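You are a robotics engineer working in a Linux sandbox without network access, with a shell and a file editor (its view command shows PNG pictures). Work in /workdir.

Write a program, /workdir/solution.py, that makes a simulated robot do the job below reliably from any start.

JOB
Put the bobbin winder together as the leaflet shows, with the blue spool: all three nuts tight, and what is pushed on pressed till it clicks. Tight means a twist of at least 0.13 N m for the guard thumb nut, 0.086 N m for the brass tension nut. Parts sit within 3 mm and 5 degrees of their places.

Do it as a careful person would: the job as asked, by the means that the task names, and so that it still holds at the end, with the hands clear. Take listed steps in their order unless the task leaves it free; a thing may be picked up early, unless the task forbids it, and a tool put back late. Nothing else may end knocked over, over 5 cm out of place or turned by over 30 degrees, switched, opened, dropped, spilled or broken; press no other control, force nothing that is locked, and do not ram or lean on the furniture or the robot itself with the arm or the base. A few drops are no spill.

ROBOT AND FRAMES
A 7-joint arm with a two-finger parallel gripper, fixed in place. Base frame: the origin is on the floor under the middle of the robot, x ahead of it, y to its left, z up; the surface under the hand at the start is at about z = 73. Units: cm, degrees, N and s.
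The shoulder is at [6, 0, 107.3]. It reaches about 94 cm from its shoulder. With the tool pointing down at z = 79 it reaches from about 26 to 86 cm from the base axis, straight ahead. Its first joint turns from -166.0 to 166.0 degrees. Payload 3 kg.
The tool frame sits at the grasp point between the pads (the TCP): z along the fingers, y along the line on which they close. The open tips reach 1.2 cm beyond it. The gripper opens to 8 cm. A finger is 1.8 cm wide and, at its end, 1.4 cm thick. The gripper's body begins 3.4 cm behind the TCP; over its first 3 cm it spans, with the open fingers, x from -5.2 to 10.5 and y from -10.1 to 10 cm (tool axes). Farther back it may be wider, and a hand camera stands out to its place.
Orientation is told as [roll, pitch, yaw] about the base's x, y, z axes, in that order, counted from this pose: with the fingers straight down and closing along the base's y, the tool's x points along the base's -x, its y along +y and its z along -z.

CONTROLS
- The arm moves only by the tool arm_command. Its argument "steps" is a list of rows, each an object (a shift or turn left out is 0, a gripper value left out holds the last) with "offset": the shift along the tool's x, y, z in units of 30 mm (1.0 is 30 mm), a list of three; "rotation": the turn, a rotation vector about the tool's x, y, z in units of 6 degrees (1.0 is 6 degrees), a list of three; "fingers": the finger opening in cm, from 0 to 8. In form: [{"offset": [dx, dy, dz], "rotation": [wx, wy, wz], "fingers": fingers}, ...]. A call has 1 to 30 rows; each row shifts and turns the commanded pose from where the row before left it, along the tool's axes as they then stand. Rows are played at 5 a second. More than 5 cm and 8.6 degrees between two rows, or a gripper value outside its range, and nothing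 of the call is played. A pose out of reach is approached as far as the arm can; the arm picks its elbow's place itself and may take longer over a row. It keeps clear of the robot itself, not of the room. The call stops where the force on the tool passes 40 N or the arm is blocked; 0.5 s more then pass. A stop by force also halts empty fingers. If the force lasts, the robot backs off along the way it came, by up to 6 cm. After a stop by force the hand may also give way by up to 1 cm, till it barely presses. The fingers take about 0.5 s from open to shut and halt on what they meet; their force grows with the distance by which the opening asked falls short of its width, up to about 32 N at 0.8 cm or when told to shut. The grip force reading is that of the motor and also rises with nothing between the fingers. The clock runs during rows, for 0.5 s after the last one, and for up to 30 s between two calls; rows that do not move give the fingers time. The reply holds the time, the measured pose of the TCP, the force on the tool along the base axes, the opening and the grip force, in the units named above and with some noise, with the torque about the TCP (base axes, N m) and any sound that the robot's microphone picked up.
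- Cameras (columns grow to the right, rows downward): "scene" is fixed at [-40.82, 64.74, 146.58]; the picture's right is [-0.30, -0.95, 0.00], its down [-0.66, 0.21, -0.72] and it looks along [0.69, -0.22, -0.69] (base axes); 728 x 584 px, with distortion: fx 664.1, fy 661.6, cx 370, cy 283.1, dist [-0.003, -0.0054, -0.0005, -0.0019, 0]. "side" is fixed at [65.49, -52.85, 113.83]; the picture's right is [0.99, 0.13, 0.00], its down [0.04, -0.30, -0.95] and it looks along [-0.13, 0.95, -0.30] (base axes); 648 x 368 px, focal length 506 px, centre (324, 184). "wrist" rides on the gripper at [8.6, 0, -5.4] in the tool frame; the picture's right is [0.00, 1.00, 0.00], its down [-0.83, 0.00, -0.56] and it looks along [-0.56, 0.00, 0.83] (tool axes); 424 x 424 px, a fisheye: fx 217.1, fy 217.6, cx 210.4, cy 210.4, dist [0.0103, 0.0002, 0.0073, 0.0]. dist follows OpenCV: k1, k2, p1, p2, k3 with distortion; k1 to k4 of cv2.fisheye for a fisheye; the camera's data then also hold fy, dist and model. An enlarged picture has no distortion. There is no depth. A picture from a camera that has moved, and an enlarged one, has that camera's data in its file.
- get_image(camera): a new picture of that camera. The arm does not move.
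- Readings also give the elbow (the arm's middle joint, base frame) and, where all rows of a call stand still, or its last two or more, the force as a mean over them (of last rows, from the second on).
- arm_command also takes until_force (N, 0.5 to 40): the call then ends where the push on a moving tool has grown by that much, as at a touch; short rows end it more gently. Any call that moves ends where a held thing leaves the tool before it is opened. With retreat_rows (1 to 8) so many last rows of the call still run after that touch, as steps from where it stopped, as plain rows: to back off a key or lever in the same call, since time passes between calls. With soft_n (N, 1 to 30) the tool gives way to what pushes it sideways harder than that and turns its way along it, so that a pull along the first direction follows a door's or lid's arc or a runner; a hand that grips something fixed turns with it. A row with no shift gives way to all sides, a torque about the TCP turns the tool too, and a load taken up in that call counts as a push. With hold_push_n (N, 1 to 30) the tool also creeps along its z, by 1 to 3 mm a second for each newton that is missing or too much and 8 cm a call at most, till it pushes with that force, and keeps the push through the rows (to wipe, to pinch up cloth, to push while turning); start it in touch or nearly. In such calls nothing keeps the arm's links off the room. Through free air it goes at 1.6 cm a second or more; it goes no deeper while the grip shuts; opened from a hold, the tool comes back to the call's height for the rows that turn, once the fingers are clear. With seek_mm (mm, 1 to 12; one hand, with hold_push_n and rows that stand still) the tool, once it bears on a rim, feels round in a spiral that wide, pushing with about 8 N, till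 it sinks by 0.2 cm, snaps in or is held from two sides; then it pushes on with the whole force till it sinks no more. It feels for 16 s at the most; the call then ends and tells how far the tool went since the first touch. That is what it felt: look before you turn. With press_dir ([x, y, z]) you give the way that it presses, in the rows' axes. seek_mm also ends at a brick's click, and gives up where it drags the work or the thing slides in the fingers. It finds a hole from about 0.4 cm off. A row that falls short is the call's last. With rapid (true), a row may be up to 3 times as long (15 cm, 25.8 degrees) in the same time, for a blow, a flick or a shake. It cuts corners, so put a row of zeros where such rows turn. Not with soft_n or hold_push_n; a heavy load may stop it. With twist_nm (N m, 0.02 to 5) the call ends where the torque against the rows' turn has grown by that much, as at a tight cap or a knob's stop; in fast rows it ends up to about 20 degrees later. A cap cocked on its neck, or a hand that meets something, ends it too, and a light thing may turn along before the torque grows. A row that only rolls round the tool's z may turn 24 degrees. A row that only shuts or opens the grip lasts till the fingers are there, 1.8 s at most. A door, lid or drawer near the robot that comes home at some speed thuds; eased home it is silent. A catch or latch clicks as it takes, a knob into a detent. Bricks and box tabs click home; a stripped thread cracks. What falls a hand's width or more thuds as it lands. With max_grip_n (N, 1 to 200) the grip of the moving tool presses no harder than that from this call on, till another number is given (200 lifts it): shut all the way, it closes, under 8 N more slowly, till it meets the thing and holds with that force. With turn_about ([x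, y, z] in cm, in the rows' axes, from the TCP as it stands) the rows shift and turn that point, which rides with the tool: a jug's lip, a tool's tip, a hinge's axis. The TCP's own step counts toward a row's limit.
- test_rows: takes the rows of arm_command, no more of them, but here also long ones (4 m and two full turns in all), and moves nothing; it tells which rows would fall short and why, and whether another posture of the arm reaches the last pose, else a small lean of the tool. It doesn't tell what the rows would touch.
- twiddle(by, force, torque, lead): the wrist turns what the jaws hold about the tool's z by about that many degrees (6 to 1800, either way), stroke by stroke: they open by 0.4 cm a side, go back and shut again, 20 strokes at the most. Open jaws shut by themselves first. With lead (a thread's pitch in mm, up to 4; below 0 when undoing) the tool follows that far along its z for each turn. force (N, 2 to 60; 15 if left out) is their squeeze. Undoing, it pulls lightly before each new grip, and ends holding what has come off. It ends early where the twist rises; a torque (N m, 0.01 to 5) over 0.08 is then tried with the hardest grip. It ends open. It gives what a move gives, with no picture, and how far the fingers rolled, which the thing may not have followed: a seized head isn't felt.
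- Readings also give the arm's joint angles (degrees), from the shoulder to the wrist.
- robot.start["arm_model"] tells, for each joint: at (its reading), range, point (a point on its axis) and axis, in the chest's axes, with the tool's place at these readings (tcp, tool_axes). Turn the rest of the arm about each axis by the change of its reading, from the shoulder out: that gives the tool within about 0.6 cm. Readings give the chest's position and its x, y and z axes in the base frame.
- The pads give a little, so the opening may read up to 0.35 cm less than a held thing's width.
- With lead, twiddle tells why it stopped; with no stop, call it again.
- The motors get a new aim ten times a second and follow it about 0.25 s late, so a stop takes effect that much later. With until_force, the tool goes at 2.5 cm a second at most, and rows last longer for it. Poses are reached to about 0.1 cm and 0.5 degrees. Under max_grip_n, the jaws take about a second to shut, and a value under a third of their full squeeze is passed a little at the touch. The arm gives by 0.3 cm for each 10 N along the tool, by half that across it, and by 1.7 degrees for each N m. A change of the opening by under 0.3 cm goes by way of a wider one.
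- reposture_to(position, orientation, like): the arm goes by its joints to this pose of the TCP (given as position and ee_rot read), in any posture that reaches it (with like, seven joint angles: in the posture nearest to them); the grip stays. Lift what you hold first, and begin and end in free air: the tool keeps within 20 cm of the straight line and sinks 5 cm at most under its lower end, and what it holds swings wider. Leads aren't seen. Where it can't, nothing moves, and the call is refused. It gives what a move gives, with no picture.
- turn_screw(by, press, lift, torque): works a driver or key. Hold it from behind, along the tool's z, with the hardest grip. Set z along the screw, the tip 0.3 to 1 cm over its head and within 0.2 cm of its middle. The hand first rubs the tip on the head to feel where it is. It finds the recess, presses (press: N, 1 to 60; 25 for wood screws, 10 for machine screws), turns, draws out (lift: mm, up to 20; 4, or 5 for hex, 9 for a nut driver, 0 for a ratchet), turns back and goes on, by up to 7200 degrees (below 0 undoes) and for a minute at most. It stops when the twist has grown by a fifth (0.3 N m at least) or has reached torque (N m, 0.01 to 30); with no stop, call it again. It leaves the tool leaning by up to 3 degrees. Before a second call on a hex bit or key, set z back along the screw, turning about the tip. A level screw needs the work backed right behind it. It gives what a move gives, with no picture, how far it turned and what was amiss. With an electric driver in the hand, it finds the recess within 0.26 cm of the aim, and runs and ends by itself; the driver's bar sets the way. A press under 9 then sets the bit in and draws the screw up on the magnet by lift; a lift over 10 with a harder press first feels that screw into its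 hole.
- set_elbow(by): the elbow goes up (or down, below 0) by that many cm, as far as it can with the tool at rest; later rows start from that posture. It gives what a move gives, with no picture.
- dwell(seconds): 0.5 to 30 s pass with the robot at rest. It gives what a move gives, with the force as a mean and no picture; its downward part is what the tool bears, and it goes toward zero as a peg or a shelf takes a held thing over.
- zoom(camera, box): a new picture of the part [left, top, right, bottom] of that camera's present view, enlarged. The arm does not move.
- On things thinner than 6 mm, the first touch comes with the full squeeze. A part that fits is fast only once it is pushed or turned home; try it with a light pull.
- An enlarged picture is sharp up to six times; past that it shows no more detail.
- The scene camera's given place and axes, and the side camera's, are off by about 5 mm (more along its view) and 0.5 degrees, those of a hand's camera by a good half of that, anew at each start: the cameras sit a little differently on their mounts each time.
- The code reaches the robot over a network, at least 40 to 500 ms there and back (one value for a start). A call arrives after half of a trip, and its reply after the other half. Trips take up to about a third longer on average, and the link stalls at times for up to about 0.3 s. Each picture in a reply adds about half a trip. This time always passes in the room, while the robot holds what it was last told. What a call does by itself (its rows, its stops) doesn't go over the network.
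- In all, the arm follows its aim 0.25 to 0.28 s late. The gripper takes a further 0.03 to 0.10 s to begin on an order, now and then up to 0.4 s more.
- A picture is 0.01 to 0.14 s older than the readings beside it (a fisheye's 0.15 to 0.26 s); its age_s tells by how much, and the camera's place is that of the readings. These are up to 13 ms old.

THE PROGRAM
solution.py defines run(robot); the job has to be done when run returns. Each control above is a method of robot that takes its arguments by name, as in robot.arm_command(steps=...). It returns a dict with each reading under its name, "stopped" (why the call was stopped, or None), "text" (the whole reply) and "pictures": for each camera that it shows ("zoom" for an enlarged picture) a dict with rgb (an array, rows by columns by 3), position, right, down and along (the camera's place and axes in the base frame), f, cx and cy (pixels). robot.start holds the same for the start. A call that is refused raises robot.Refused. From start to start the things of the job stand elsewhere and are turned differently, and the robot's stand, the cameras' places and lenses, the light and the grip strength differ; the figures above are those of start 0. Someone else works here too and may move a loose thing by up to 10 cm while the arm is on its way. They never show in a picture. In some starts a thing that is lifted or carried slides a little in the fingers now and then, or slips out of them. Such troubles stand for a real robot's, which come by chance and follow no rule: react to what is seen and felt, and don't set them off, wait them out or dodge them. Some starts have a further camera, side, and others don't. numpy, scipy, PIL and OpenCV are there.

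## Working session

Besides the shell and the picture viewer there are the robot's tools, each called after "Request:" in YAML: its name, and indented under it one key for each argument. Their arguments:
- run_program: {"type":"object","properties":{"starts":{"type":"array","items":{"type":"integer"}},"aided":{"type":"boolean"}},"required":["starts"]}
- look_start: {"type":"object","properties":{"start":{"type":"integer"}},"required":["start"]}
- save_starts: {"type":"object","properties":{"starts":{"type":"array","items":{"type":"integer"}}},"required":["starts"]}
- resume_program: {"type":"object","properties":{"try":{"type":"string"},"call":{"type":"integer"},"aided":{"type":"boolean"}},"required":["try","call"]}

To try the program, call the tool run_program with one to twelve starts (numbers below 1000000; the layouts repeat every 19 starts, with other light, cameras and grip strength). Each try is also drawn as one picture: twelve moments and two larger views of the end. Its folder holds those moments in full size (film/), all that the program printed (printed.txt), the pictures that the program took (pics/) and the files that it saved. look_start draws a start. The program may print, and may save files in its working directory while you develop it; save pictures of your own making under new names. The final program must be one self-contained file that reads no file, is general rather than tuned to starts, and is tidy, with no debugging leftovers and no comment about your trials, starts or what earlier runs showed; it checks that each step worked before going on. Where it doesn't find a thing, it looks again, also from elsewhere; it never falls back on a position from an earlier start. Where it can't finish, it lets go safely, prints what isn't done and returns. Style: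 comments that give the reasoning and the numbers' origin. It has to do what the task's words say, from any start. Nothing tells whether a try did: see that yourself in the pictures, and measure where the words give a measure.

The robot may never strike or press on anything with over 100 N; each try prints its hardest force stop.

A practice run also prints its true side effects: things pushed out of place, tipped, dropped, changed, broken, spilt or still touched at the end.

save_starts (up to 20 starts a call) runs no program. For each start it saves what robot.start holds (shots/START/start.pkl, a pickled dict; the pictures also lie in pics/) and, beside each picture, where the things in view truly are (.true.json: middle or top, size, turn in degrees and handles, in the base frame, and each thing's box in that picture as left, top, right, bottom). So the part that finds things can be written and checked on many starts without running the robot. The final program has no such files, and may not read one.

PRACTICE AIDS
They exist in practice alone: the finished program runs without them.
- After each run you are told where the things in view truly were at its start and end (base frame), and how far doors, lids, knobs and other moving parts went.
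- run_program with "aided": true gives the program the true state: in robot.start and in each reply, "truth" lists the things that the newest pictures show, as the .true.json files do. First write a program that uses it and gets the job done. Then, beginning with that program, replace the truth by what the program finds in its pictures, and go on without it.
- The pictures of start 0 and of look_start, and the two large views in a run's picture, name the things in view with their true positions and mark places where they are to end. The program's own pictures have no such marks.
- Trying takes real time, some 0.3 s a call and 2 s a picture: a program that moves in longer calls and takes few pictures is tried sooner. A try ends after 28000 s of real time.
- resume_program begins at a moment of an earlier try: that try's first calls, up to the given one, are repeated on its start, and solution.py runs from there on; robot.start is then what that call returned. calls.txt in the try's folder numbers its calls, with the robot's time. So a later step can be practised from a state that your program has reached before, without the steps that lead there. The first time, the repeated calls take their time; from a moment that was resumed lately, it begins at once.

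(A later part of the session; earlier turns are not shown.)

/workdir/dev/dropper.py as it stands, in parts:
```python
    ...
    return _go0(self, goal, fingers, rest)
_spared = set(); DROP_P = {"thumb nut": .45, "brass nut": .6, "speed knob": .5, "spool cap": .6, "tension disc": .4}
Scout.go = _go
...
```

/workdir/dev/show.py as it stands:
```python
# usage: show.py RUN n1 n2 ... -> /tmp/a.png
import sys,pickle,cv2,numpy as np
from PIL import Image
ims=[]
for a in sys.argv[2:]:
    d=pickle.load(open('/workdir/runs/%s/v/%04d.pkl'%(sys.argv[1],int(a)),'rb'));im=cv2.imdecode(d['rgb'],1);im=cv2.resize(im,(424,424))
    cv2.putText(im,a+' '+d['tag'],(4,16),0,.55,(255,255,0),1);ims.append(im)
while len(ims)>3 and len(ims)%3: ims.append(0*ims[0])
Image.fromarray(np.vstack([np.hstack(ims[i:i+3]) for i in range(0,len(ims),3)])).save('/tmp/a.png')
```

```bash
cd /workdir; python3 dev/show.py 028_start127 353 368 379 381 383; cp /tmp/a.png /tmp/a1.png; grep -E "#3(7[0-8]) " runs/028_start127/log.txt | cut -c1-250;  grep -n "" runs/028_start131/log.txt | awk '/STEP 8/,/STEP 9/' | grep -v "REVIEW\|look find\|look seed\|SEED" | cut -c1-215 | sed 's/tension disc/disc/' | head -60
```

```text
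   #370 t=708 mv {'steps': 4, 'until_force': 6.0}  [37.12, 46.06, 81.48] [0.0, 0.0, 105.0] F [0.1, -1.1, 0.0] gap 2.84 0.0 
   #371 t=709 mv {'steps': 4, 'until_force': 6.0}  [37.18, 46.16, 79.95] [0.0, 0.0, 105.0] F [-0.1, 0.7, 0.2] gap 2.84 0.1 
   #372 t=710 mv {'steps': 2} f=0.00 [37.18, 46.16, 79.96] [0.0, 0.0, 105.0] F [-1.1, -0.2, -0.5] gap 1.12 34.6 ['mean force: [0.12, 0.09, 0.03]']
   #373 t=712 mv {'steps': 4, 'until_force': 15.0}  [37.21, 46.08, 82.95] [0.0, 0.0, 105.0] F [0.2, -0.6, -0.1] gap 1.12 34.0 
   #374 test True [37.17 46.05 80.  ]
   #375 t=716 mv {'steps': 15}  [37.17, 46.01, 85.42] [0.1, -0.1, 77.4] F [0.2, -0.4, -0.1] gap 0.12 33.7 ['mean force: [0.25, -0.19, -0.04]']
   #376 t=717 mv {'steps': 3}  [37.17, 46.0, 85.42] [0.1, -0.1, 77.4] F [-0.2, -0.1, 0.5] gap 0.12 34.2 ['mean force: [0.03, 0.05, 0.05]']
   #377 t=718 mv {'steps': 2} f=2.00 [37.17, 46.0, 85.42] [0.1, -0.1, 76.9] F [-0.4, 0.3, -0.2] gap 2.03 0.1 ['mean force: [-0.06, 0.13, 0.07]']
   #378 t=722 mv {'steps': 14} f=8.00 [36.5, 45.92, 91.66] [0.0, 0.4, 56.3] F [-0.1, -0.7, 0.1] gap 7.96 0.1 ['mean force: [-0.01, -0.2, 0.36]']
613:STEP 8 disc call 462 t 889.2 cpu 153.45
614:   #463 test True [24.96 56.77 75.5 ]
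615:   #464 test True [45.14 56.48 78.88]
616:MOVE disc [24.97 56.76 74.6 ] tilt 0.4 yaw -45.8 r 59.85 (0.0, 0.4) (False, np.int64(195), 0, 0, 0, 0) None
617:   #465 t=894 mv {'steps': 20} f=4.20 [25.08, 56.9, 85.47] [-0.2, 0.3, 105.0] F [-0.2, -0.4, -0.6] gap 4.16 0.0 ['mean force: [-0.09, -0.12, 0.17]']
618:   #466 look pick [24.97 56.76 74.8 ] 2.3
619:MEASURE disc [24.95 56.74 74.6 ] tilt 0.0 yaw -45.8 moved [-0.02 -0.02  0.  ] 0.92
620:   #467 t=895 mv {'steps': 1} f=4.20 [24.9, 56.76, 85.49] [-0.2, 0.3, 105.0] F [-0.6, -0.4, 0.2] gap 4.16 0.0 
621:   #468 t=899 mv {'steps': 8, 'until_force': 6.0}  [24.89, 56.72, 79.99] [-0.1, -0.2, 105.1] F [0.6, 0.0, 0.0] gap 4.16 0.0 ['mean force: [0.11, -0.1, -0.18]']
622:   #469 look pick [24.95 56.74 74.8 ] 2.3
623:MEASURE disc [24.96 56.76 74.6 ] tilt 0.0 yaw -45.8 moved [ 0.02  0.01 -0.  ] 0.92
624:   #470 t=900 mv {'steps': 1} f=4.20 [24.95, 56.77, 79.97] [0.4, -0.1, 105.0] F [0.0, 0.0, 0.2] gap 4.16 0.0 
625:   #471 t=902 mv {'steps': 3, 'until_force': 6.0}  [25.03, 56.74, 77.03] [-0.1, -0.1, 105.1] F [-0.2, 0.2, 0.3] gap 4.16 0.0 
626:   #472 t=903 mv {'steps': 5, 'until_force': 6.0}  [24.93, 56.7, 75.49] [-0.1, -0.1, 105.1] F [0.3, 0.1, 0.0] gap 4.16 0.0 
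627:   #473 t=904 mv {'steps': 2} f=0.00 [24.95, 56.69, 75.5] [-0.1, -0.1, 105.1] F [0.6, -0.7, 1.3] gap 2.29 25.3 ['mean force: [0.5, -0.21, 0.11]']
628:GRIP disc 2.29 2.6 25.3 miss [-0.03 -0.06 -0.01] [ 0.02 -0.01  0.01]
629:   #474 t=906 mv {'steps': 4, 'until_force': 15.0}  [24.95, 56.57, 78.51] [-0.1, -0.1, 105.1] F [-0.3, 0.1, -0.8] gap 2.29 25.1 
630:   #475 test True [45.14 56.44 78.87]
631:   #476 t=910 mv {'steps': 16}  [44.93, 56.29, 84.57] [0.1, 0.1, 97.3] F [-1.0, 0.1, -0.1] gap 0.39 24.8 ['mean force: [0.17, 0.11, -0.23]']
632:   #477 look body [45.14 56.48 77.98] 9.0
633:BODY [-0.05 -0.05 -0.  ] -0.0 0.75 453
634:   #478 t=912 mv {'steps': 5, 'until_force': 6.0}  [45.17, 56.5, 84.07] [0.1, 0.1, 97.3] F [0.1, 0.8, 0.1] gap 0.39 25.2 ['mean force: [0.03, 0.18, 0.16]']
635:   #479 look guide [45.08 56.43 80.7 ] 2.5
636:GUIDE [ 0.03  0.01 -0.  ] 0.71 201
637:   #480 look hold [45.16 56.54 83.38] 1.9
638:HOLD disc [ 0.28 -0.03 -0.15] [-0.41 24.52  0.  ] 0.49
639:   #481 t=914 mv {'steps': 4}  [45.22, 56.54, 83.84] [-0.6, -24.8, 97.7] F [-0.3, 0.2, -0.2] gap 0.39 24.5 
640:   #482 t=915 mv {'steps': 3, 'until_force': 6.0}  [45.15, 56.41, 83.2] [-0.6, -24.7, 97.7] F [0.2, 0.0, -0.3] gap 0.39 25.0 ["stopped in row 2: the force on the tool changed by as much as was asked; the command
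641:   #483 t=916 mv {'steps': 3, 'until_force': 6.0}  [45.17, 56.43, 83.19] [-0.6, -24.7, 97.7] F [-0.5, -0.2, 2.0] gap 0.39 25.4 ["stopped in row 2: the force on the tool changed by as much as was asked; the comma
642:THREAD the hand did not get through (stopped in row 2: the force on the tool changed by as much as was asked; the commanded pose now lies on the row's line, as far along as the tool got)
643:   #484 test True [45.08 56.41 78.77]
644:   #485 t=919 mv {'steps': 13}  [45.09, 56.38, 84.26] [-0.6, -24.9, 112.7] F [0.8, 0.3, -0.1] gap 0.39 25.6 ['mean force: [-0.04, 0.07, -0.06]']
645:   #486 look body [45.11 56.44 77.98] 9.0
646:BODY [ 0.02  0.04 -0.  ] -0.15 0.73 610
647:   #487 t=921 mv {'steps': 5, 'until_force': 6.0}  [45.14, 56.5, 84.07] [-0.6, -24.4, 112.7] F [-0.7, 0.3, -0.8] gap 0.39 25.0 ['mean force: [-0.13, 0.08, 0.01]']
648:   #488 look guide [45.13 56.5  80.7 ] 2.5
649:GUIDE [-0.02 -0.07 -0.  ] 0.75 128
650:   #489 look hold [45.17 56.52 83.48] 1.9
651:HOLD disc [-0.75  0.    0.39] [-5.25  3.05  2.38] 0.62
652:THREAD the disc sits otherwise in the fingers than it should
653:THREAD the disc cannot be brought to its place as it is held
654:STUCK the disc cannot be brought to its place as it is held
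655:   #490 t=923 mv {'steps': 3}  [45.14, 56.5, 84.07] [-0.6, -24.4, 112.7] F [0.3, -0.4, -0.1] gap 0.39 25.0 ['mean force: [-0.14, -0.28, -0.1]']
656:   #491 t=924 mv {'steps': 2} f=3.40 [45.14, 56.5, 84.07] [-0.6, -24.4, 112.7] F [-0.2, -0.7, 0.0] gap 3.4 0.1 ['mean force: [-0.16, 0.04, -0.09]']
657:   #492 t=930 mv {'steps': 20} f=8.00 [49.59, 52.62, 91.44] [0.1, 0.3, 50.3] F [0.6, 0.2, 0.4] gap 8.0 0.1 ['mean force: [0.17, -0.12, -0.07]']
658:   #493 look body [52.42 56.14 77.2 ] 9.0
659:BODY [-0.  0. -0.] 0.05 0.75 777
660:   #494 t=933 mv {'steps': 13} f=8.00 [44.68, 55.67, 89.07] [0.0, 0.1, 55.0] F [0.2, 0.1, -0.6] gap 8.0 0.0 ['mean force: [0.01, 0.22, -0.07]']
661:   #495 look close [45.1  56.49 79.79] 3.41
662:   #496 t=938 mv {'steps': 23} f=8.00 [46.05, 55.91, 89.0] [0.0, 0.1, 145.1] F [0.0, -1.3, 0.3] gap 8.0 0.1 ['mean force: [-0.06, -0.01, -0.05]']
663:   #497 look close [45.1  56.49 79.79] 3.41
664:NOTE close disc [44.99 56.61 77.79] tilt 13.7 yaw -36.8 [0.34, 0.29]
665:   #498 t=944 mv {'steps': 23} f=8.00 [39.15, 48.76, 95.45] [0.2, -0.2, 55.8] F [0.3, -0.1, -0.3] gap 8.0 0.0 ['mean force: [-0.02, 0.0, 0.13]']
667:   #500 t=950 mv {'steps': 24} f=8.00 [46.55, 56.59, 97.65] [0.0, 19.9, 155.6] F [0.4, 0.5, -0.7] gap 8.0 0.1 ['mean force: [0.02, 0.17, -0.14]']
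671:   #502 t=956 mv {'steps': 24} f=8.00 [42.11, 60.87, 90.23] [-0.1, 0.0, 59.5] F [-0.8, -0.4, -0.1] gap 8.0 0.1 ['mean force: [-0.04, 0.05, 0.02]']
674:   #504 t=963 mv {'steps': 26} f=8.00 [47.34, 64.01, 90.3] [0.0, 0.2, 179.5] F [-0.5, 0.0, 0.3] gap 8.0 0.2 ['mean force: [-0.02, -0.05, 0.25]']
677:   #506 t=970 mv {'steps': 26} f=8.00 [39.47, 63.88, 86.47] [0.1, -0.2, 62.5] F [0.0, -0.3, 0.1] gap 8.0 0.0 ['mean force: [-0.22, 0.16, -0.08]']
680:   #508 t=977 mv {'steps': 26} f=8.00 [44.23, 67.07, 86.57] [-0.1, -0.1, -177.7] F [0.3, 0.5, -0.9] gap 8.0 0.0 ['mean force: [0.06, -0.16, 0.1]']
683:   #510 t=984 mv {'steps': 26} f=8.00 [30.63, 60.84, 86.55] [0.0, 0.4, 67.8] F [0.2, 0.5, -0.2] gap 8.0 0.0 ['mean force: [-0.13, -0.03, -0.18]']
686:   #512 t=988 mv {'steps': 12} f=8.00 [32.1, 56.53, 86.45] [0.0, -0.3, 65.3] F [0.4, 0.2, -0.2] gap 8.0 0.1 ['mean force: [0.17, -0.3, -0.1]']
```

```bash
cd /workdir; ls; wc -l src/*.py; ls dev; ls runs | tail -20
```

```text
__pycache__
dev
pics
runs
shots
solution.py
src
start0
   133 src/a_geometry.py
   153 src/b_shapes.py
   276 src/c_vision.py
   164 src/d_things.py
   207 src/e_arm.py
   147 src/f_room.py
   109 src/g_search.py
   284 src/h_parts.py
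   341 src/i_plans.py
   256 src/j_scout.py
   290 src/k_hands.py
   264 src/l_job.py
  2624 total
base0.py
build.sh
caltest.py
chk.py
data.py
digest.py
dropper.py
droptest.py
ed.py
final.py
fliptest.py
hooks.py
lib.py
mont.py
old
parts_fit.py
pfit.py
plantest.py
postfit.py
postflip.py
replay.py
rooms.py
show.py
weak.py
025_start110
025_start111
025_start112
025_start113
025_start114
025_start115
026_start108
027_start108
028_start127
028_start128
028_start129
028_start130
028_start131
028_start132
028_start133
028_start134
028_start135
028_start136
028_start137
rooms
```

```bash
cd /workdir; cat src/e_arm.py src/j_scout.py
```

```text
# ----------------------------------------------------------------------------------------------
# Moving the arm.
# ----------------------------------------------------------------------------------------------

ROW_SHIFT, ROW_TURN = 4.5, 8.0      # a little under the 5 cm and 8.6 degrees that a row may have
ROWS_A_CALL = 30
# Joint 7 ends at -209 and 119 degrees and reads about azimuth - yaw, so the hand's yaw counted
# from the arm's direction (its twist) can run from -119 to 209. Near the ends the arm swings its elbow aside.
TWIST_RANGE = (-105.0, 195.0)
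STRAIGHT_WRIST = 15.0               # bent by less than this, the wrist makes joints 5 and 7 spin


class Stuck(Exception):
    """An attempt didn't work; the message says why."""


class NoRoom(Stuck):
    """The hand can't go where it was meant to, and hasn't moved."""


class Missing(Stuck):
    """A part has been sought everywhere in vain, so there is no point in another attempt."""


def hand_pose(p, yaw, lean=0.0):
    """The tool pointing down at a yaw; `lean` swings the fingers away from the camera's side."""
    return Pose(p, turn(Z * yaw) @ TOOL_DOWN @ turn(-Y * lean))


def posture(tool):
    """With the elbow up: the arm's stretch from shoulder to wrist, the hand's twist and the wrist's downward bend.
    The lengths are those in robot.start['arm_model']: upper arm 32.7, forearm 39.3 with its axis 12 degrees off,
    then 8.8 out to joint 7's axis and 20.7 along it to the TCP."""
    hub = tool.p - 20.7 * tool.axis - SHOULDER
    forearm, side = unit(hub), unit(cross(Z, hub))
    for _ in range(3):
        out = unit(forearm - (forearm @ tool.axis) * tool.axis)
        wrist = hub - 8.8 * out
        stretch = norm(wrist)
        droop = np.degrees(np.arccos(np.clip((stretch ** 2 + 39.3 ** 2 - 32.7 ** 2) / (2 * stretch * 39.3), -1, 1)))
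        forearm = turn((droop + 12.1) * side) @ wrist / stretch
    bend = bearing((forearm @ tool.axis, cross(forearm, tool.axis) @ side))
    return stretch, wrap(bearing(-out @ tool.R), np.mean(TWIST_RANGE)), bend


def twist_and_tilt(tool):
    """A tool's orientation as its turn about itself and the rotation vector of its tilt, both from the arm's direction."""
    R = turn(-Z * azimuth(tool.p)) @ tool.R
    tilt = swing(-Z, R[:, 2])
    return wrap(bearing(-(tilt.T @ R)[:, 0]), posture(tool)[1]), turn_vector(tilt)


def within_reach(tool, spare=0.0):
    """A quick guess at whether the arm reaches a pose with some cm to spare; test_rows has the last word."""
    return 27.0 < posture(tool)[0] < 32.7 + 39.3 - spare


def easy_twist(tool):
    return TWIST_RANGE[0] <= posture(tool)[1] <= TWIST_RANGE[1]


def between(a, b, share):
    return Pose(a.p + share * (b.p - a.p), turn(share * turn_vector(b.R @ a.R.T)) @ a.R)


def straight(a, b, step=ROW_SHIFT):
    """Poses along the straight way from a to b, without a."""
    count = int(max(norm(b.p - a.p) / step, norm(turn_vector(b.R @ a.R.T)) / ROW_TURN)) + 1
    return [between(a, b, s) for s in np.arange(1, count + 1) / count]


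def arc(a, b):
    """Poses from a to b round the robot, turning the hand the way that joint 7 allows. A wrist that is nearly
    straight may come out on its far side when the tilt changes, so it is bent back the way it came."""
    def way(first, last):
        def at(s):
            direction, r, z, twist, *tilt = first + s * (last - first)
            return Pose(flat(SHOULDER) + r * heading(direction) + z * Z,
                        turn(Z * direction) @ turn(tilt) @ turn(Z * twist) @ TOOL_DOWN)

        probes = [at(s) for s in np.linspace(0, 1, 13)]
        longest = max(max(norm(v.p - u.p) / ROW_SHIFT, norm(turn_vector(v.R @ u.R.T)) / ROW_TURN)
                      for u, v in zip(probes, probes[1:]))
        count = int(12 * longest) + 1
        return [at(s) for s in np.arange(1, count + 1) / count]

    start, end = [np.array([azimuth(t.p), radius(t.p), t.p[2], twist, *tilt])
                  for t in (a, b) for twist, tilt in [twist_and_tilt(t)]]
    end[0] = wrap(end[0], start[0])
    poses = way(start, end)
    if norm(end[4:] - start[4:]) < 15 or min(posture(pose)[2] for pose in [a, *poses]) > STRAIGHT_WRIST:
        return poses
    upright = [np.array([stop[0], min(stop[1], 68.0), *stop[2:4], 0, 0, 0]) for stop in (start, end)]
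    return way(start, upright[0]) + way(*upright) + way(upright[1], end)


def rows_along(start, poses):
    return [{'offset': (before.local(after.p) / 3).round(6).tolist(),
             'rotation': (turn_vector(before.R.T @ after.R) / 6).round(6).tolist()}
            for before, after in zip([start, *poses], poses)]


def tool_pose(reading):
    return Pose(reading['position'],
                Rotation.from_euler('xyz', reading['ee_rot'], degrees=True).as_matrix() @ TOOL_DOWN)


class Arm:
    """The robot's controls in terms of poses, with the newest readings."""

    def __init__(self, robot):
        self.robot, self.reading = robot, robot.start
        self.aim = self.tool            # the pose from which the next row counts, as far as it can be told
        self.lens = Lens(robot.start['pictures']['wrist'], self.tool)
        self.clicked = False

    @property
    def tool(self):
        return tool_pose(self.reading)

    @property
    def gap(self):
        return self.reading['finger_gap']

    @property
    def strained(self):
        """Whether the wrist is far from its usual posture, in which joint 5 reads about 0 and joint 6 about 50."""
        return abs(self.reading['joint angles'][4]) > 75 or self.reading['joint angles'][5] < STRAIGHT_WRIST

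    def command(self, rows, **options):
        """Plays rows. Returns why they were stopped, or None."""
        try:
            self.reading = self.robot.arm_command(steps=rows, **options)
        except self.robot.Refused as why:       # the rows before fell short, so the next pose is too far
            raise Stuck(f'the arm could not go on ({why})') from None
        heard = ' '.join(line for line in self.reading['text'].splitlines() if 'heard' in line)
        self.clicked = (self.clicked or 'snap' in heard or 'click' in heard) and 'pop' not in heard
        self.aim = self.tool
        return self.reading['stopped']

    def follow(self, poses, fingers=None, rest=0, fingers_from=0, **options):
        """Moves through the poses and stands still for `rest` rows; the fingers move at the row
        `fingers_from`. Returns why it stopped, or None."""
        poses = [*poses, *[poses[-1] if poses else self.aim] * rest]
        for first in range(0, len(poses), ROWS_A_CALL):
            part = poses[first:first + ROWS_A_CALL]
            rows = rows_along(self.aim, part)
            if fingers is not None and first <= fingers_from < first + len(rows):
                rows[fingers_from - first]['fingers'] = float(np.clip(fingers, 0, 8))
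            if self.command(rows, **options):
                break
            # The arm scatters by about 0.5 mm round its aim at each move, so only half of a small miss is real.
            if norm(self.tool.p - part[-1].p) < 0.25 and not {'soft_n', 'hold_push_n'} & set(options):
                self.aim = between(part[-1], self.tool, 0.5)
        return self.reading['stopped']

    def line(self, goal, step=ROW_SHIFT, **options):
        return self.follow(straight(self.aim, goal, step), **options)

    def shut(self, rest=2):
        """Shuts the fingers. The jolt of their touch may stop the call, which leaves them slack."""
        if self.follow([], 0.0, rest):
            self.follow([], 0.0, rest)

    def roll(self, by, **options):
        """Rolls the tool about itself, clockwise as seen from behind, in rows of up to 24 degrees."""
        count = int(abs(by) / 23.9) + 1
        return self.command([{'rotation': [0.0, 0.0, float(by) / count / 6]}] * count, **options)

    def raise_elbow(self):
        """An elbow that has swung aside stays there, and the forearm then comes near the leaflet."""
        hub = self.tool((0, 0, -20.7)) - SHOULDER
        if abs((np.array(self.reading['elbow']) - SHOULDER) @ unit(cross(Z, hub))) > 9.0 and not self.strained:
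            with contextlib.suppress(self.robot.Refused):
                self.reading = self.robot.set_elbow(by=20)
                self.aim = self.tool

    def unwind(self):
        """Takes up the usual posture again. The hand swings wide on the way, so that is done high over the leaflet."""
        direction = azimuth(self.tool.p)
        high = flat(SHOULDER) + 45 * heading(direction) + Z * (TABLE + 45)
        for point in (flat(self.aim.p) + Z * (TABLE + 28), high):
            self.line(Pose(point, self.aim.R))
        with contextlib.suppress(self.robot.Refused):
            self.reading = self.robot.reposture_to(position=high.tolist(), orientation=[0.0, 0.0, float(direction)],
                                                   like=[float(direction), 0.0, 0.0, 110.0, 0.0, 70.0, 0.0])
            self.aim = self.tool

    def reaches(self, poses):
        """Whether the robot itself finds a way through the poses; a few long rows stand for them."""
        few = poses[::-1][::len(poses) // ROWS_A_CALL + 1][::-1]
        try:
            return 'every row is in reach' in self.robot.test_rows(steps=rows_along(self.aim, few))['text']
        except self.robot.Refused:      # too long to be tested
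            return True

    def look(self, point, half):
        """An enlarged wrist picture that shows `half` cm round a point."""
        box = self.lens.box((self.tool * self.lens.mount).local(point), half)
        return View(self.robot.zoom(camera='wrist', box=box)['pictures']['zoom'], self.lens, self.gap)

    def viewpoint(self, point, yaw, lean, distance, off_axis=0.0):
        """The tool's pose at which the camera sees a point `off_axis` degrees above its picture's middle."""
        camera = hand_pose((0, 0, 0), yaw, lean) * self.lens.mount
        return hand_pose(point - camera(distance * turn(X * off_axis) @ Z), yaw, lean)


# ----------------------------------------------------------------------------------------------
# Getting about and looking round.
# ----------------------------------------------------------------------------------------------

CARRY = 8.0         # the fingers and what they hold travel this far over the table, above any loose part
# Rounds over the table: the TCP's radius, height and lean, and the radius and half size of each picture.
# All are higher than the leaflet, which isn't known yet on the first round.
ROUNDS = [(58, 106, -15, [(46, 17), (75, 19)]), (66, 106, -28, [(52, 16), (78, 18)]), (50, 104, -10, [(40, 16), (68, 20)])]


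class Scout:
    """Keeps the picture of the room up to date, and takes the hand through it."""

    def __init__(self, robot):
        self.arm, self.room = Arm(robot), Room()
        self.held = None                # a thing whose pose counts from the tool's
        # The scene camera is aimed at the work, which tells where to start looking.
        scene = camera_pose(robot.start['pictures']['scene'])
        self.facing = azimuth(scene.p + scene.axis * (TABLE - scene.p[2]) / scene.axis[2])
        self.rounds = 0

    def dropped(self):
        return self.held is not None and self.arm.gap < 0.15

    def check_hold(self):
        if self.dropped():
            raise Stuck(f'the {self.held.kind.name} slipped out')

    def bulk(self):
        """Points on all that moves with the tool, in its frame, with the fingers at any opening."""
        load = [self.held.pose(self.held.shape.corners)] if self.held else []
        return np.vstack([HAND, finger_skin(8.0), finger_skin(2.0), *load])

    def route(self, goal):
        """The legs of a way straight up, round the robot and straight down, no higher than needed; None if
        there is none. The arm lags by 0.25 s, so two still rows keep it from cutting a corner."""
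        start, bulk, room = self.arm.aim, self.bulk(), self.room

        def free(pose):
            points = pose(bulk)
            return points[:, 2].min() > room.level + CARRY and room.clearance(points, enough=2.0) >= 1.5

        def lifted(pose, height, widest):
            inward = max(0.0, radius(pose.p) - widest) * heading(azimuth(pose.p))
            return pose.shifted(Z * max(0.0, height - pose.p[2]) - inward)

        for widest, height in itertools.product((np.inf, 60.0), room.level + np.arange(CARRY + 1.5, 40, 2.5)):
            up, over = lifted(start, height, widest), lifted(goal, height, widest)
            # A load is drawn in first, so that it stays over ground where the hand can work.
            inner = lifted(up, height, max(68.0, radius(over.p)) if self.held else np.inf)
            across = arc(up, inner) + arc(inner, over)
            if all(within_reach(pose, -0.2) for pose in across) and all(map(free, [up, *across][::-1])):
                return straight(start, up) + [up] * 2, across + [over] * 2, straight(over, goal)
        return None

    def go(self, goal, fingers=None, rest=3):
        """Takes the hand to a pose. The fingers change their opening once they are up in free air."""
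        legs = self.route(goal)
        if legs and self.arm.strained and not self.arm.reaches(sum(legs, [])):
            log('NOTE unwind', self.arm.reading['joint angles'])
            self.arm.unwind()
            legs = self.route(goal)
        if legs is None:
            raise Stuck('there is no free way for the hand')
        up, across, down = legs
        stopped = self.arm.follow(up + across + down, fingers, rest, len(up))
        self.check_hold()
        if stopped or norm(self.arm.tool.p - goal.p) > 1.0:
            raise Stuck(f'the hand did not arrive ({stopped})')
        self.arm.raise_elbow()

    def look(self, point, half, skip=()):
        view = self.arm.look(point, half)
        view.blockers = self.room.solids(skip)
        if self.held and self.held not in skip:
            view.blockers.append((self.held.shape, self.arm.tool * self.held.pose))
        return view

    def face(self, point, distance, twist=0.0, lean=0.0, off_axis=0.0, skip=()):
        """Takes the camera to where it sees a point, as near to the wished stance as the room allows."""
        changes = sorted(itertools.product((0, 25, -25, 55, -55, 90, -90, 135, 180), (0, 12, -12, 25, -25), (1, 1.3)),
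                         key=lambda c: abs(c[0]) / 25 + abs(c[1]) / 12 + 5 * (c[2] - 1))
        bulk, around = self.bulk(), point + np.array([X, -X, Y, -Y]) * 0.8
        for blind in (False, True):
            for more_twist, more_lean, farther in changes:
                pose = self.arm.viewpoint(point, azimuth(point) + twist + more_twist, lean + more_lean,
                                          distance * farther, off_axis)
                eye = (pose * self.arm.lens.mount).p
                hidden = any(shape.hides(at.local(around), at.local(eye)).any() for shape, at in self.room.solids(skip))
                if (within_reach(pose, 1.5) and easy_twist(pose) and (blind or not hidden) and pose(bulk)[:, 2].min() > self.room.level + 12
                        and self.room.clearance(pose(bulk)) > 2.0 and self.route(pose)):
                    return self.go(pose, None if self.held else 8.0, rest=4)
        raise NoRoom('there is no room to look')

    def look_round(self, point, half, distance, stances, skip, off_axis=0.0):
        """Pictures of a point from those of the stances (twist, lean) that the room allows."""
        views = []
        for twist, lean in stances:
            with contextlib.suppress(NoRoom):
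                self.face(point, distance, twist, lean, off_axis, skip)
                views.append(self.look(point, half, skip))
        return views

    def sweep(self):
        """Overlapping pictures of the whole table, from other places each time."""
        r, z, lean, tiles = ROUNDS[self.rounds % len(ROUNDS)]
        directions = self.facing + np.arange(-64, 65, 16) + (0, 6, -6, 3)[self.rounds % 4]
        self.rounds += 1
        if abs(wrap(azimuth(self.arm.tool.p) - directions[-1])) < abs(wrap(azimuth(self.arm.tool.p) - directions[0])):
            directions = directions[::-1]
        views = []
        for direction in directions:
            self.go(hand_pose(flat(SHOULDER) + r * heading(direction) + z * Z, direction, lean), 8.0)
            views += [self.look(flat(SHOULDER) + at * heading(direction) + self.room.level * Z, half) for at, half in tiles]
        return views

    def survey(self):
        """Finds the furniture and the body, calibrates the camera on the body, then finds the parts."""
        room = self.room
        for _ in ROUNDS:
            room.leaflet, room.boards = None, []
            views = self.sweep()
            self.arm.lens.wood = table_tint(views)
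            if find_furniture(room, views, self.facing):
                room.body = find_body(room, views, room.table.p, 60)
                if room.body is not None and self.calibrate():
                    break
        else:
            raise Stuck('the table with the winder is not to be seen')
        fit_furniture(room, views, 0.4)
        self.identify(views, room.table.p, 66)

    def calibrate(self):
        """Looks at the body from all round, since the camera's given place is off by more than a pin's play.
        Says whether all the pictures then agree, which they don't if the body was moved meanwhile."""
        room, pairs = self.room, []
        for twist, lean, distance, off_axis in ((-90, 0, 25, 0), (0, -25, 27, 10), (0, 25, 30, 0), (0, 0, 27, 15),
                                                (90, 0, 25, 0), (180, 0, 25, 0)):
            self.face(room.body.p + Z, distance, twist, lean, off_axis, skip=[BODY])
            pairs.append([self.look(room.body((x, 0, 1)), 6.5, [BODY]) for x in (-5, 5)])
        views = sum(pairs, [])
        rough = calibrate(views, BODY, room.body, (1.0, 0.7, 0.5, 0.3))
        pose = calibrate(views, BODY_TOP, rough, (0.3, 0.2, 0.1, 0.05))
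        log('CAL', pose.p, pose.yaw, agreement(views, BODY_TOP, pose), self.arm.lens.error.p, turn_vector(self.arm.lens.error.R))
        if min(agreement(pair, BODY_TOP, pose)[0] for pair in pairs) < SEEN:
            self.arm.lens.error = Pose()
            return False
        room.body, room.level = pose, pose.p[2] - BODY_HEIGHT
        return True

    def identify(self, views, middle, half, least=LIKELY):
        """Has a close look at each patch in the views that nothing accounts for, and shares out the
        lost things among those that are like them by `least`."""
        room = self.room
        evidence = [Evidence(view, room) for view in views]
        lost = [thing for thing in room.loose if thing.lost]
        kinds = list(dict.fromkeys(thing.kind for thing in lost))
        finds, visited = [], []
        for _ in range(3):      # parts that touch make one patch, so what is left of it gets another look
            patches = [patch for patch in seeds(evidence, room, middle, half)
                       if all(norm(patch[0] - spot) > 1.2 for spot in visited)]
            while patches:
                spot, extent = patches.pop(int(np.argmin([norm(p[0] - self.arm.tool.p) for p in patches])))
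                visited.append(spot)
                close = []
                for twist in (0, 120):      # polished steel may mirror the wood, so a doubtful patch is seen from two sides
                    with contextlib.suppress(NoRoom):
                        self.face(spot, 22.0, twist)
                    TAG[0] = 'seed'
                    close.append(Evidence(self.look(spot, np.clip(extent + 2.0, 3.5, 9.0)), room))
                    for find in finds:
                        close[-1].cover(*likeliest(find)[1:])
                    results = recognise([*close, *evidence], room, kinds, spot)
                    log('SEED', spot, round(extent, 1), [(k.name, round(float(m), 2), int(p.tilt)) for k, (m, p) in sorted(results.items(), key=lambda r: -r[1][0])[:3]])
                    if not 0.25 < likeliest(results)[0] < 0.55:
                        break
                if likeliest(results)[0] > LIKELY:
                    finds.append(results)
                    for item in evidence:
                        item.cover(*likeliest(results)[1:])
        marks = np.array([[results.get(thing.kind, (0.0,))[0] for results in finds] for thing in lost])
        for row, column in zip(*linear_sum_assignment(marks.reshape(len(lost), -1), maximize=True)):
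            thing = lost[row]
            if marks[row, column] > least:
                thing.seen(finds[column][thing.kind][1])

    def review(self, views, middle, half, least):
        """Gives up the known things that are gone from the views, and looks for the lost ones in them."""
        for thing in self.room.loose:
            if not thing.lost and norm(flat(thing.middle - middle)) < half:
                evidence = [Evidence(view, self.room, [thing]) for view in views if view.inside(view.project(thing.middle))]
                mark = likeness(evidence, thing.kind, thing.pose)
                thing.lost = mark is not None and mark < 0.15
                log('REVIEW', thing.kind.name, mark)
        self.identify(views, middle, half, least)

    def find(self, kind):
        """The nearest loose part of a kind. For a lost one it looks where it last was, then on and behind
        the winder, then, if there is no other, everywhere. A doubtful likeness only counts the second time round."""
        room = self.room
        things = [thing for thing in room.loose if thing.kind is kind]
        looks = [(flat(thing.middle) + Z * room.level, 15.0, ((0, 0), (100, -20)))
                 for thing in things if thing.lost and thing.pose is not None]
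        looks += [(room.body.p, 22.0, ((-80, -10), (45, -25), (170, -10))), (None, 66.0, ())]
        for least, (spot, half, stances) in [*itertools.product((SEEN, LIKELY), looks), (LIKELY, looks[-1])]:
            if not (all if spot is None or least < SEEN else any)(thing.lost for thing in things):
                break
            TAG[0] = 'find'
            if spot is None:
                self.review(self.sweep(), room.table.p, half, least)
            else:
                self.review(self.look_round(spot, half, 34.0, stances, [BODY, *room.mounted]), spot, 1.2 * half, least)
        found = [thing for thing in things if not thing.lost]
        if not found:
            raise Missing(f'the {kind.name} is nowhere to be seen')
        return min(found, key=lambda thing: norm(thing.middle - room.body.p))

    def see_body(self, point):
        """Whether the body still stands where it did, by a picture round a point on it. In its place it
        gives an agreement of 0.6 to 0.8; a fit to the wrong edges gives up to 0.55."""
        room, winder = self.room, self.room.winder()
        TAG[0] = 'body'
        view = self.look(point, 9.0, [BODY, *room.mounted])
        pose = fit([view], winder, room.body, RESTING, 0.25)
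        mark, count = agreement([view], winder, pose)
        log('BODY', pose.p - room.body.p, pose.yaw - room.body.yaw, mark, count)
        if count < 250:     # most of it is hidden, as behind the guard, so what was known is the better guess
            return count < 60 or (mark > 0.5 and norm(pose.p - room.body.p) < 0.2)
        if mark > 0.58:
            room.body = pose
        return mark > 0.58

    def locate_body(self):
        """Finds the body anew, looking past what the hand holds."""
        room = self.room
        for stances in (((0, 0), (100, 0)), ((-60, 0), (170, 0))):
            TAG[0] = 'locate'
            views = self.look_round(room.body.p, 20.0, 36.0, stances, [BODY, *room.mounted], 20.0)
            pose = find_body(room, views, room.body.p, 30, [room.body]) if views else None
            log('NOTE locate', pose and (pose.p - room.body.p, pose.yaw - room.body.yaw))
            if pose is not None:
                room.body = pose
                return

    def check_body(self):
        """A mishap may have shifted the body, and then nothing near it would be recognised."""
        def stands():
            self.face(self.room.body.p, 24.0, skip=[BODY, *self.room.mounted])
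            return self.see_body(self.room.body.p)

        with contextlib.suppress(NoRoom):
            if not stands():
                self.locate_body()
                stands()
```

```bash
cd /workdir; cat src/k_hands.py
```

```text
# ----------------------------------------------------------------------------------------------
# Taking parts, and putting them down or in.
# ----------------------------------------------------------------------------------------------

GIVE = 0.03         # how far the arm gives for each newton along the tool, as the task says


def best_fit(views, shape, starts, freedom, reach):
    """(agreement with the newest view, pose) of the best fit from several starts; the first wins a near tie."""
    fits = [fit(views, shape, start, freedom, reach) for start in starts]
    marks = [agreement(views, shape, pose)[0] for pose in fits]
    best = fits[int(np.argmax(np.array(marks) + 0.03 * (np.arange(len(marks)) == 0)))]
    return agreement(views[-1:], shape, best)[0], best


def rivals(kind, pose):
    """The starts for a close fit. The streaks on polished steel can catch that of a lying part a few
    degrees beside its outline."""
    yaws = (0, -3, 3) if 45 < pose.tilt < 135 else (0,)
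    return [way.turned(Z * yaw, pose(kind.shape.middle)) for way in spins(kind, pose) for yaw in yaws]


class Hands(Scout):

    def ease(self, goal, step=1.0, force=6.0, **options):
        """A careful straight move through what should be free air."""
        stopped = self.arm.line(goal, step, until_force=force, **options)
        self.check_hold()
        if stopped and norm(self.arm.tool.p - goal.p) > 0.35:
            raise Stuck(f'the hand did not get through ({stopped})')

    def let_go(self, pushing=0.0):
        """Opens the fingers; the thing is loose from then on. Of a hard push all but 6 N is taken off
        first, so that the fingers don't spring down; taking off more might pull a snap out again."""
        arm, thing = self.arm, self.held
        thing.pose, self.held = arm.tool * thing.pose, None
        self.room.loose.append(thing)
        if pushing > 7.0:
            arm.line(arm.aim.shifted(Z * GIVE * (pushing - 6.0)))
        arm.follow([], max(arm.gap + 0.2, thing.width) + RELEASE, rest=2)

    def measure(self, thing, views):
        """Fits a loose part anew. One that stands flat has a known height, which sharpens the rest."""
        room, kind, pose = self.room, thing.kind, thing.pose
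        if agreement(views[-1:], kind.shape, pose)[1] < 15:     # a neighbour hides it from here
            del views[-1]
            return
        footing = min([room.ground(pose.p), *(perch.p[2] for perch in room.perches(kind) if norm(perch.p - pose.p) < 0.5)],
                      key=lambda z: abs(z - pose.p[2]))
        freedom = SETTLING if pose.tilt > 45 and at_rest(kind.shape, pose) else LEANING
        if pose.tilt < 2.5 and abs(footing - pose.p[2]) < 0.2:
            pose, freedom = standing(flat(pose.p) + Z * footing, pose.yaw), RESTING
            del views[:-1]
        mark, pose = best_fit(views, kind.shape, rivals(kind, pose), freedom, 0.3)
        if not kind.reversible and kind.shape is not GUARD:     # only now does a collar, bore or eye tell the ends apart
            other_way = best_fit(views, kind.shape, rivals(kind, flipped(kind.shape, pose)), freedom, 0.3)
            if other_way[0] > mark + 0.1:       # the right end up gains about 0.2
                mark, pose = other_way
        log('MEASURE', kind.name, desc(pose), 'moved', pose.p - thing.pose.p, mark)
        if mark < SEEN:
            del views[:-1]
            mark, pose = recognise([Evidence(views[0], room, [thing])], room, [kind], thing.middle).get(kind, (0.0, None))
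            log('RECOGNISE', mark, pose and desc(pose))
            if mark < LIKELY:
                thing.lost = True
                raise Stuck(f'the {kind.name} is not where it was')
        thing.seen(pose)

    def pick(self, thing, move):
        """Comes down on a part in two stages, looking at each, since it may have been moved meanwhile."""
        arm, room, grip, views = self.arm, self.room, move.grip, []
        thing.pose = move.pose
        _, tool, opening = take(room, thing, grip)
        self.go(tool.shifted(Z * 10), opening, rest=4)
        for next_height, rest in ((4.5, 4), (1.5, 1)):
            TAG[0] = 'pick'
            views.append(self.look(thing.middle, thing.shape.size + 1.0, [thing]))
            self.measure(thing, views)
            taken = take(room, thing, grip, HAND_ROOM / 2)     # or a tight fit would come and go with the noise
            if (taken is None or thing.pose.axis @ move.pose.axis < 0 or norm(taken[1].p - tool.p) > 1.5
                    or norm(turn_vector(taken[1].R @ tool.R.T)) > 15):
                raise Stuck(f'the {thing.kind.name} lies otherwise than it seemed to')
            _, tool, opening = taken
            arm.line(tool.shifted(Z * (arm.aim.p[2] - tool.p[2])), fingers=opening)
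            self.ease(tool.shifted(Z * next_height), 1.5, rest=rest)
        self.ease(tool, 0.5, rest=1)
        if pad_cover(thing, grip, tool) < 0.36:     # a thin part on the ground: feel for the ground
            if arm.line(tool.shifted(-Z * 0.35), 0.05, until_force=2.0):
                arm.line(arm.aim.shifted(Z * 0.08))
        before = arm.tool
        arm.shut()
        width = bare_grip(thing, grip)[1]
        log('GRIP', thing.kind.name, arm.gap, width, arm.reading['grip_force'], 'miss', before.p - tool.p, arm.tool.p - before.p)
        # The pads give by up to 0.35 cm, and a skewed part turns between them.
        if not (0.15 if grip.skew else max(0.15, width - 0.55)) < arm.gap < width + 0.3:
            arm.follow([], opening, rest=2)
            thing.lost = True
            raise Stuck(f'the fingers missed the {thing.kind.name}')
        thing.pose, thing.width = gripped(thing, grip, before), width
        room.loose.remove(thing)
        self.held, thing.fast = thing, False
        self.ease(arm.aim.shifted(Z * 3.0), force=15.0)
        if arm.reading['ft_force'][2] < -2.8:       # no part weighs more than the readings scatter, by 0.6 N
            self.lower(before)
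            thing.lost = True
            raise Stuck(f'more than the {thing.kind.name} came up')

    def see_hold(self):
        """Measures how the part sits in the fingers. It may have slid along itself or swung between the pads."""
        arm, thing = self.arm, self.held
        shape, prior = thing.shape, arm.tool * thing.pose
        TAG[0] = 'hold'
        view = self.look(prior(shape.middle), shape.size + 0.6, [thing])
        line, pivot = arm.tool.R[:, 1], prior(Z * thing.kind.pivot)
        starts = spins(thing.kind, prior)
        starts += [prior.shifted(-Z * by) for by in (0.3, 0.6, 1.0, -0.3)]
        starts += [prior.turned(line * by, pivot) for by in (-20, -10, 10, 20)]
        mark, pose = best_fit([view], shape, starts, FREE, 0.2)
        hold = arm.tool.inverse() * pose
        log('HOLD', thing.kind.name, hold(shape.middle) - thing.pose(shape.middle), turn_vector(swing(thing.pose.axis, hold.axis)), mark)
        if mark < SEEN:
            raise Stuck(f'the {thing.kind.name} is not in the fingers as it should be')
        # One picture tells distance and tilt only about as well as they were known before.
        middle, ray = pose(shape.middle), unit(pose(shape.middle) - view.camera.p)
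        farther, tipped = (middle - prior(shape.middle)) @ ray, turn_vector(swing(prior.axis, pose.axis))
        if abs(farther) < 0.3 and norm(tipped) < 4.0:
            pose = pose.turned(-tipped / 2, middle).shifted(-ray * farther / 2)
        thing.pose = arm.tool.inverse() * pose

    def see_guide(self, place):
        """Corrects a place by a picture of its pin or hole. Says whether that was to be seen."""
        shape, guide = place.guide
        TAG[0] = 'guide'
        view = self.look(place.pose(Z * (place.depth - 0.5)), 7.0 if self.held.kind.symmetry == 1 else 2.5, [BODY])
        view.blockers = [blocker for blocker in view.blockers if blocker[0] is not shape]
        seen = fit([view], shape, guide, (0.3, 0.3, 1e-4, 1e-3, 1e-3, 1e-3), 0.4 if shape is SOCKET else 0.15)
        mark, count = agreement([view], shape, seen)
        log('GUIDE', seen.p - guide.p, mark, count)
        if count < 20 or mark < LIKELY:
            return False
        place.move(Pose(seen.p - guide.p))
        return True

    def placing(self, place, above):
        """The yaw of the best way to put the held part at a place that the arm reaches `above` it too."""
        for yaw, tool in placings(self.room, self.held, self.held.pose, place):
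            legs = self.route(tool.shifted(Z * above))
            if legs and self.arm.reaches([*sum(legs, []), tool]):
                return yaw
        raise Stuck(f'the {self.held.kind.name} cannot be brought to its place as it is held')

    def tool_for(self, place, yaw):
        return place.turned(self.held, yaw) * self.held.pose.inverse()

    def line_up(self, place):
        """Brings the held part to just over its pin or hole. Both are measured from one stance, so what
        is left of the camera's error cancels. Returns the part's pose when home."""
        arm, room, thing = self.arm, self.room, self.held
        # The camera looks past the part's edge at about 50 degrees.
        low = place.depth + 1.0 + 0.8 * min(thing.shape.radius, 2.5)
        high = max(low, room.ceiling + 1.5 - thing.shape.lowest(place.pose))

        def approach():
            yaw = self.placing(place, high)
            self.go(self.tool_for(place, yaw).shifted(Z * high), rest=4)
            return yaw, place.body is None or self.see_body(place.pose.p)

        yaw, stands = approach()
        if not stands:
            self.locate_body()
            place.follow(room.body)
            yaw, stands = approach()
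        if place.body is not None:
            place.follow(room.body)
        self.ease(self.tool_for(place, yaw).shifted(Z * low), 1.5, rest=4)
        if not self.see_guide(place) and not stands:
            raise Stuck('the winder is not to be seen')
        self.see_hold()
        # The part's turn about itself is only known now, and a swung part needs the hand elsewhere.
        tools = dict(placings(room, thing, thing.pose, place))
        yaw = min(tools, key=lambda yaw: norm(turn_vector(tools[yaw].R @ arm.tool.R.T)), default=None)
        if yaw is None or norm(turn_vector(tools[yaw].R @ arm.tool.R.T)) > 25:
            raise Stuck(f'the {thing.kind.name} sits otherwise in the fingers than it should')
        home = place.turned(thing, yaw)
        arm.line(tools[yaw].shifted(home.axis * low))
        for above in (1.0, 0.4, 0.3, 0.2):      # each move scatters anew, so a poor one is made again
            goal = tools[yaw].shifted(home.axis * (place.depth + above))
            self.ease(goal, rest=2)
            if above < 1.0 and norm(flat(arm.tool.p - goal.p)) < 0.08:
                break
        log('MISS', (arm.tool * thing.pose).p - home(Z * (place.depth + 0.3)))
        return home

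    def height(self, home):
        """How far the held part is from home, by the arm's readings."""
        return home.local((self.arm.tool * self.held.pose).p)[2]

    def push(self, home, force, rows=8, **options):
        self.arm.follow([], rest=rows, hold_push_n=force, press_dir=(-home.axis @ self.arm.tool.R).round(4).tolist(), **options)
        log('PUSH', force, self.held and self.height(home))
        self.check_hold()

    def enter(self, home, depth, caught, end):
        """Slides the held part down to `end` above home, giving way sideways so that the chamfer guides it.
        Says whether it got below the height `caught`."""
        arm = self.arm

        def slide():
            goal = arm.aim.shifted(home.axis * (end - self.height(home)))
            arm.line(goal, 0.1 if depth < 2 else 0.2, until_force=3.0, soft_n=2.0)
            log('SLIDE', self.height(home))
            return self.height(home) < caught

        if slide():
            return True
        self.push(home, 4.0, soft_n=2.0)
        if self.height(home) > caught:
            self.push(home, 4.0, 2, seek_mm=3.0)
        return self.height(home) < caught and (self.height(home) < end + 1.0 or slide())

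    def thread(self, place, caught, end):
        """Gets the held part onto its pin or into its hole; returns its pose when home."""
        for tries_left in (2, 1, 0):
            try:
                home = self.line_up(place)
                if self.enter(home, place.depth, caught, end):
                    return home
                self.ease(self.arm.aim.shifted(Z * 2.0), force=15.0)
                raise Stuck(f'the {self.held.kind.name} does not go in')
            except Stuck as why:
                log('THREAD', why)
                if not tries_left or self.dropped():
                    raise

    def set_down(self, place, rough):
        """Puts the held part where the hand can take it anew."""
        arm, thing = self.arm, self.held
        if place.depth:     # let go above the ridge that would snap it in
            home = self.thread(place, place.depth - CHAMFER, 0.45)
            self.let_go()
            thing.pose = Pose(home(Z * 0.1), swing(thing.pose.axis, Z) @ thing.pose.R)
        else:
            yaw = self.placing(place, 3.0)
            self.go(self.tool_for(place, yaw).shifted(Z * 3.0), rest=4)
            if not rough:
                with contextlib.suppress(Stuck):
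                    self.see_hold()
            self.lower(self.tool_for(place, yaw))
            if not rough:
                thing.pose = standing(flat(thing.pose.p) + Z * place.pose.p[2], thing.pose.yaw)
        self.ease(arm.aim.shifted(Z * 4.0), 1.5)

    def lower(self, tool):
        """Goes down to where the held part should touch the ground, on till it does, and lets go."""
        arm, thing = self.arm, self.held
        arm.line(tool.shifted(Z * (arm.aim.p[2] - tool.p[2])))
        if not arm.line(tool.shifted(Z * 0.5), 0.5, until_force=2.5):
            arm.line(tool.shifted(-Z * 1.0), 0.1, until_force=2.5)
        self.let_go()
        thing.lost = False

    def nudge(self, thing):
        """Slides a part that no grip reaches out of its corner."""
        for start, end in nudges(self.room, thing):
            legs = self.route(start.shifted(Z * 8))
            if legs and self.arm.reaches([*sum(legs, []), start, end]):
                log('NOTE nudge', thing.kind.name, desc(thing.pose), 'from', desc(start), 'by', end.p - start.p)
                self.go(start.shifted(Z * 8), 0.0)
                self.ease(start.shifted(Z * 1.0), force=4.0)
                self.ease(start, 0.2, 4.0)
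                self.arm.line(end, 0.4, until_force=5.0)
                self.arm.line(self.arm.aim.shifted(unit(start.p - end.p) * 0.3))
                thing.pose, thing.lost = thing.pose.shifted(end.p - start.p), True
                return self.ease(self.arm.aim.shifted(Z * 5.0), 1.5)

    def put_aside(self):
        """Frees the hand of a part that could not be fitted, on the nearest open spot."""
        arm, room, thing = self.arm, self.room, self.held
        with supposing(thing, arm.tool * thing.pose):
            places = nearer_rests(room, thing)
        for place in places:
            with contextlib.suppress(Stuck):
                self.set_down(place, True)
            if self.held is None or self.dropped():
                break
        if self.held:
            self.let_go()
        thing.lost = True
```

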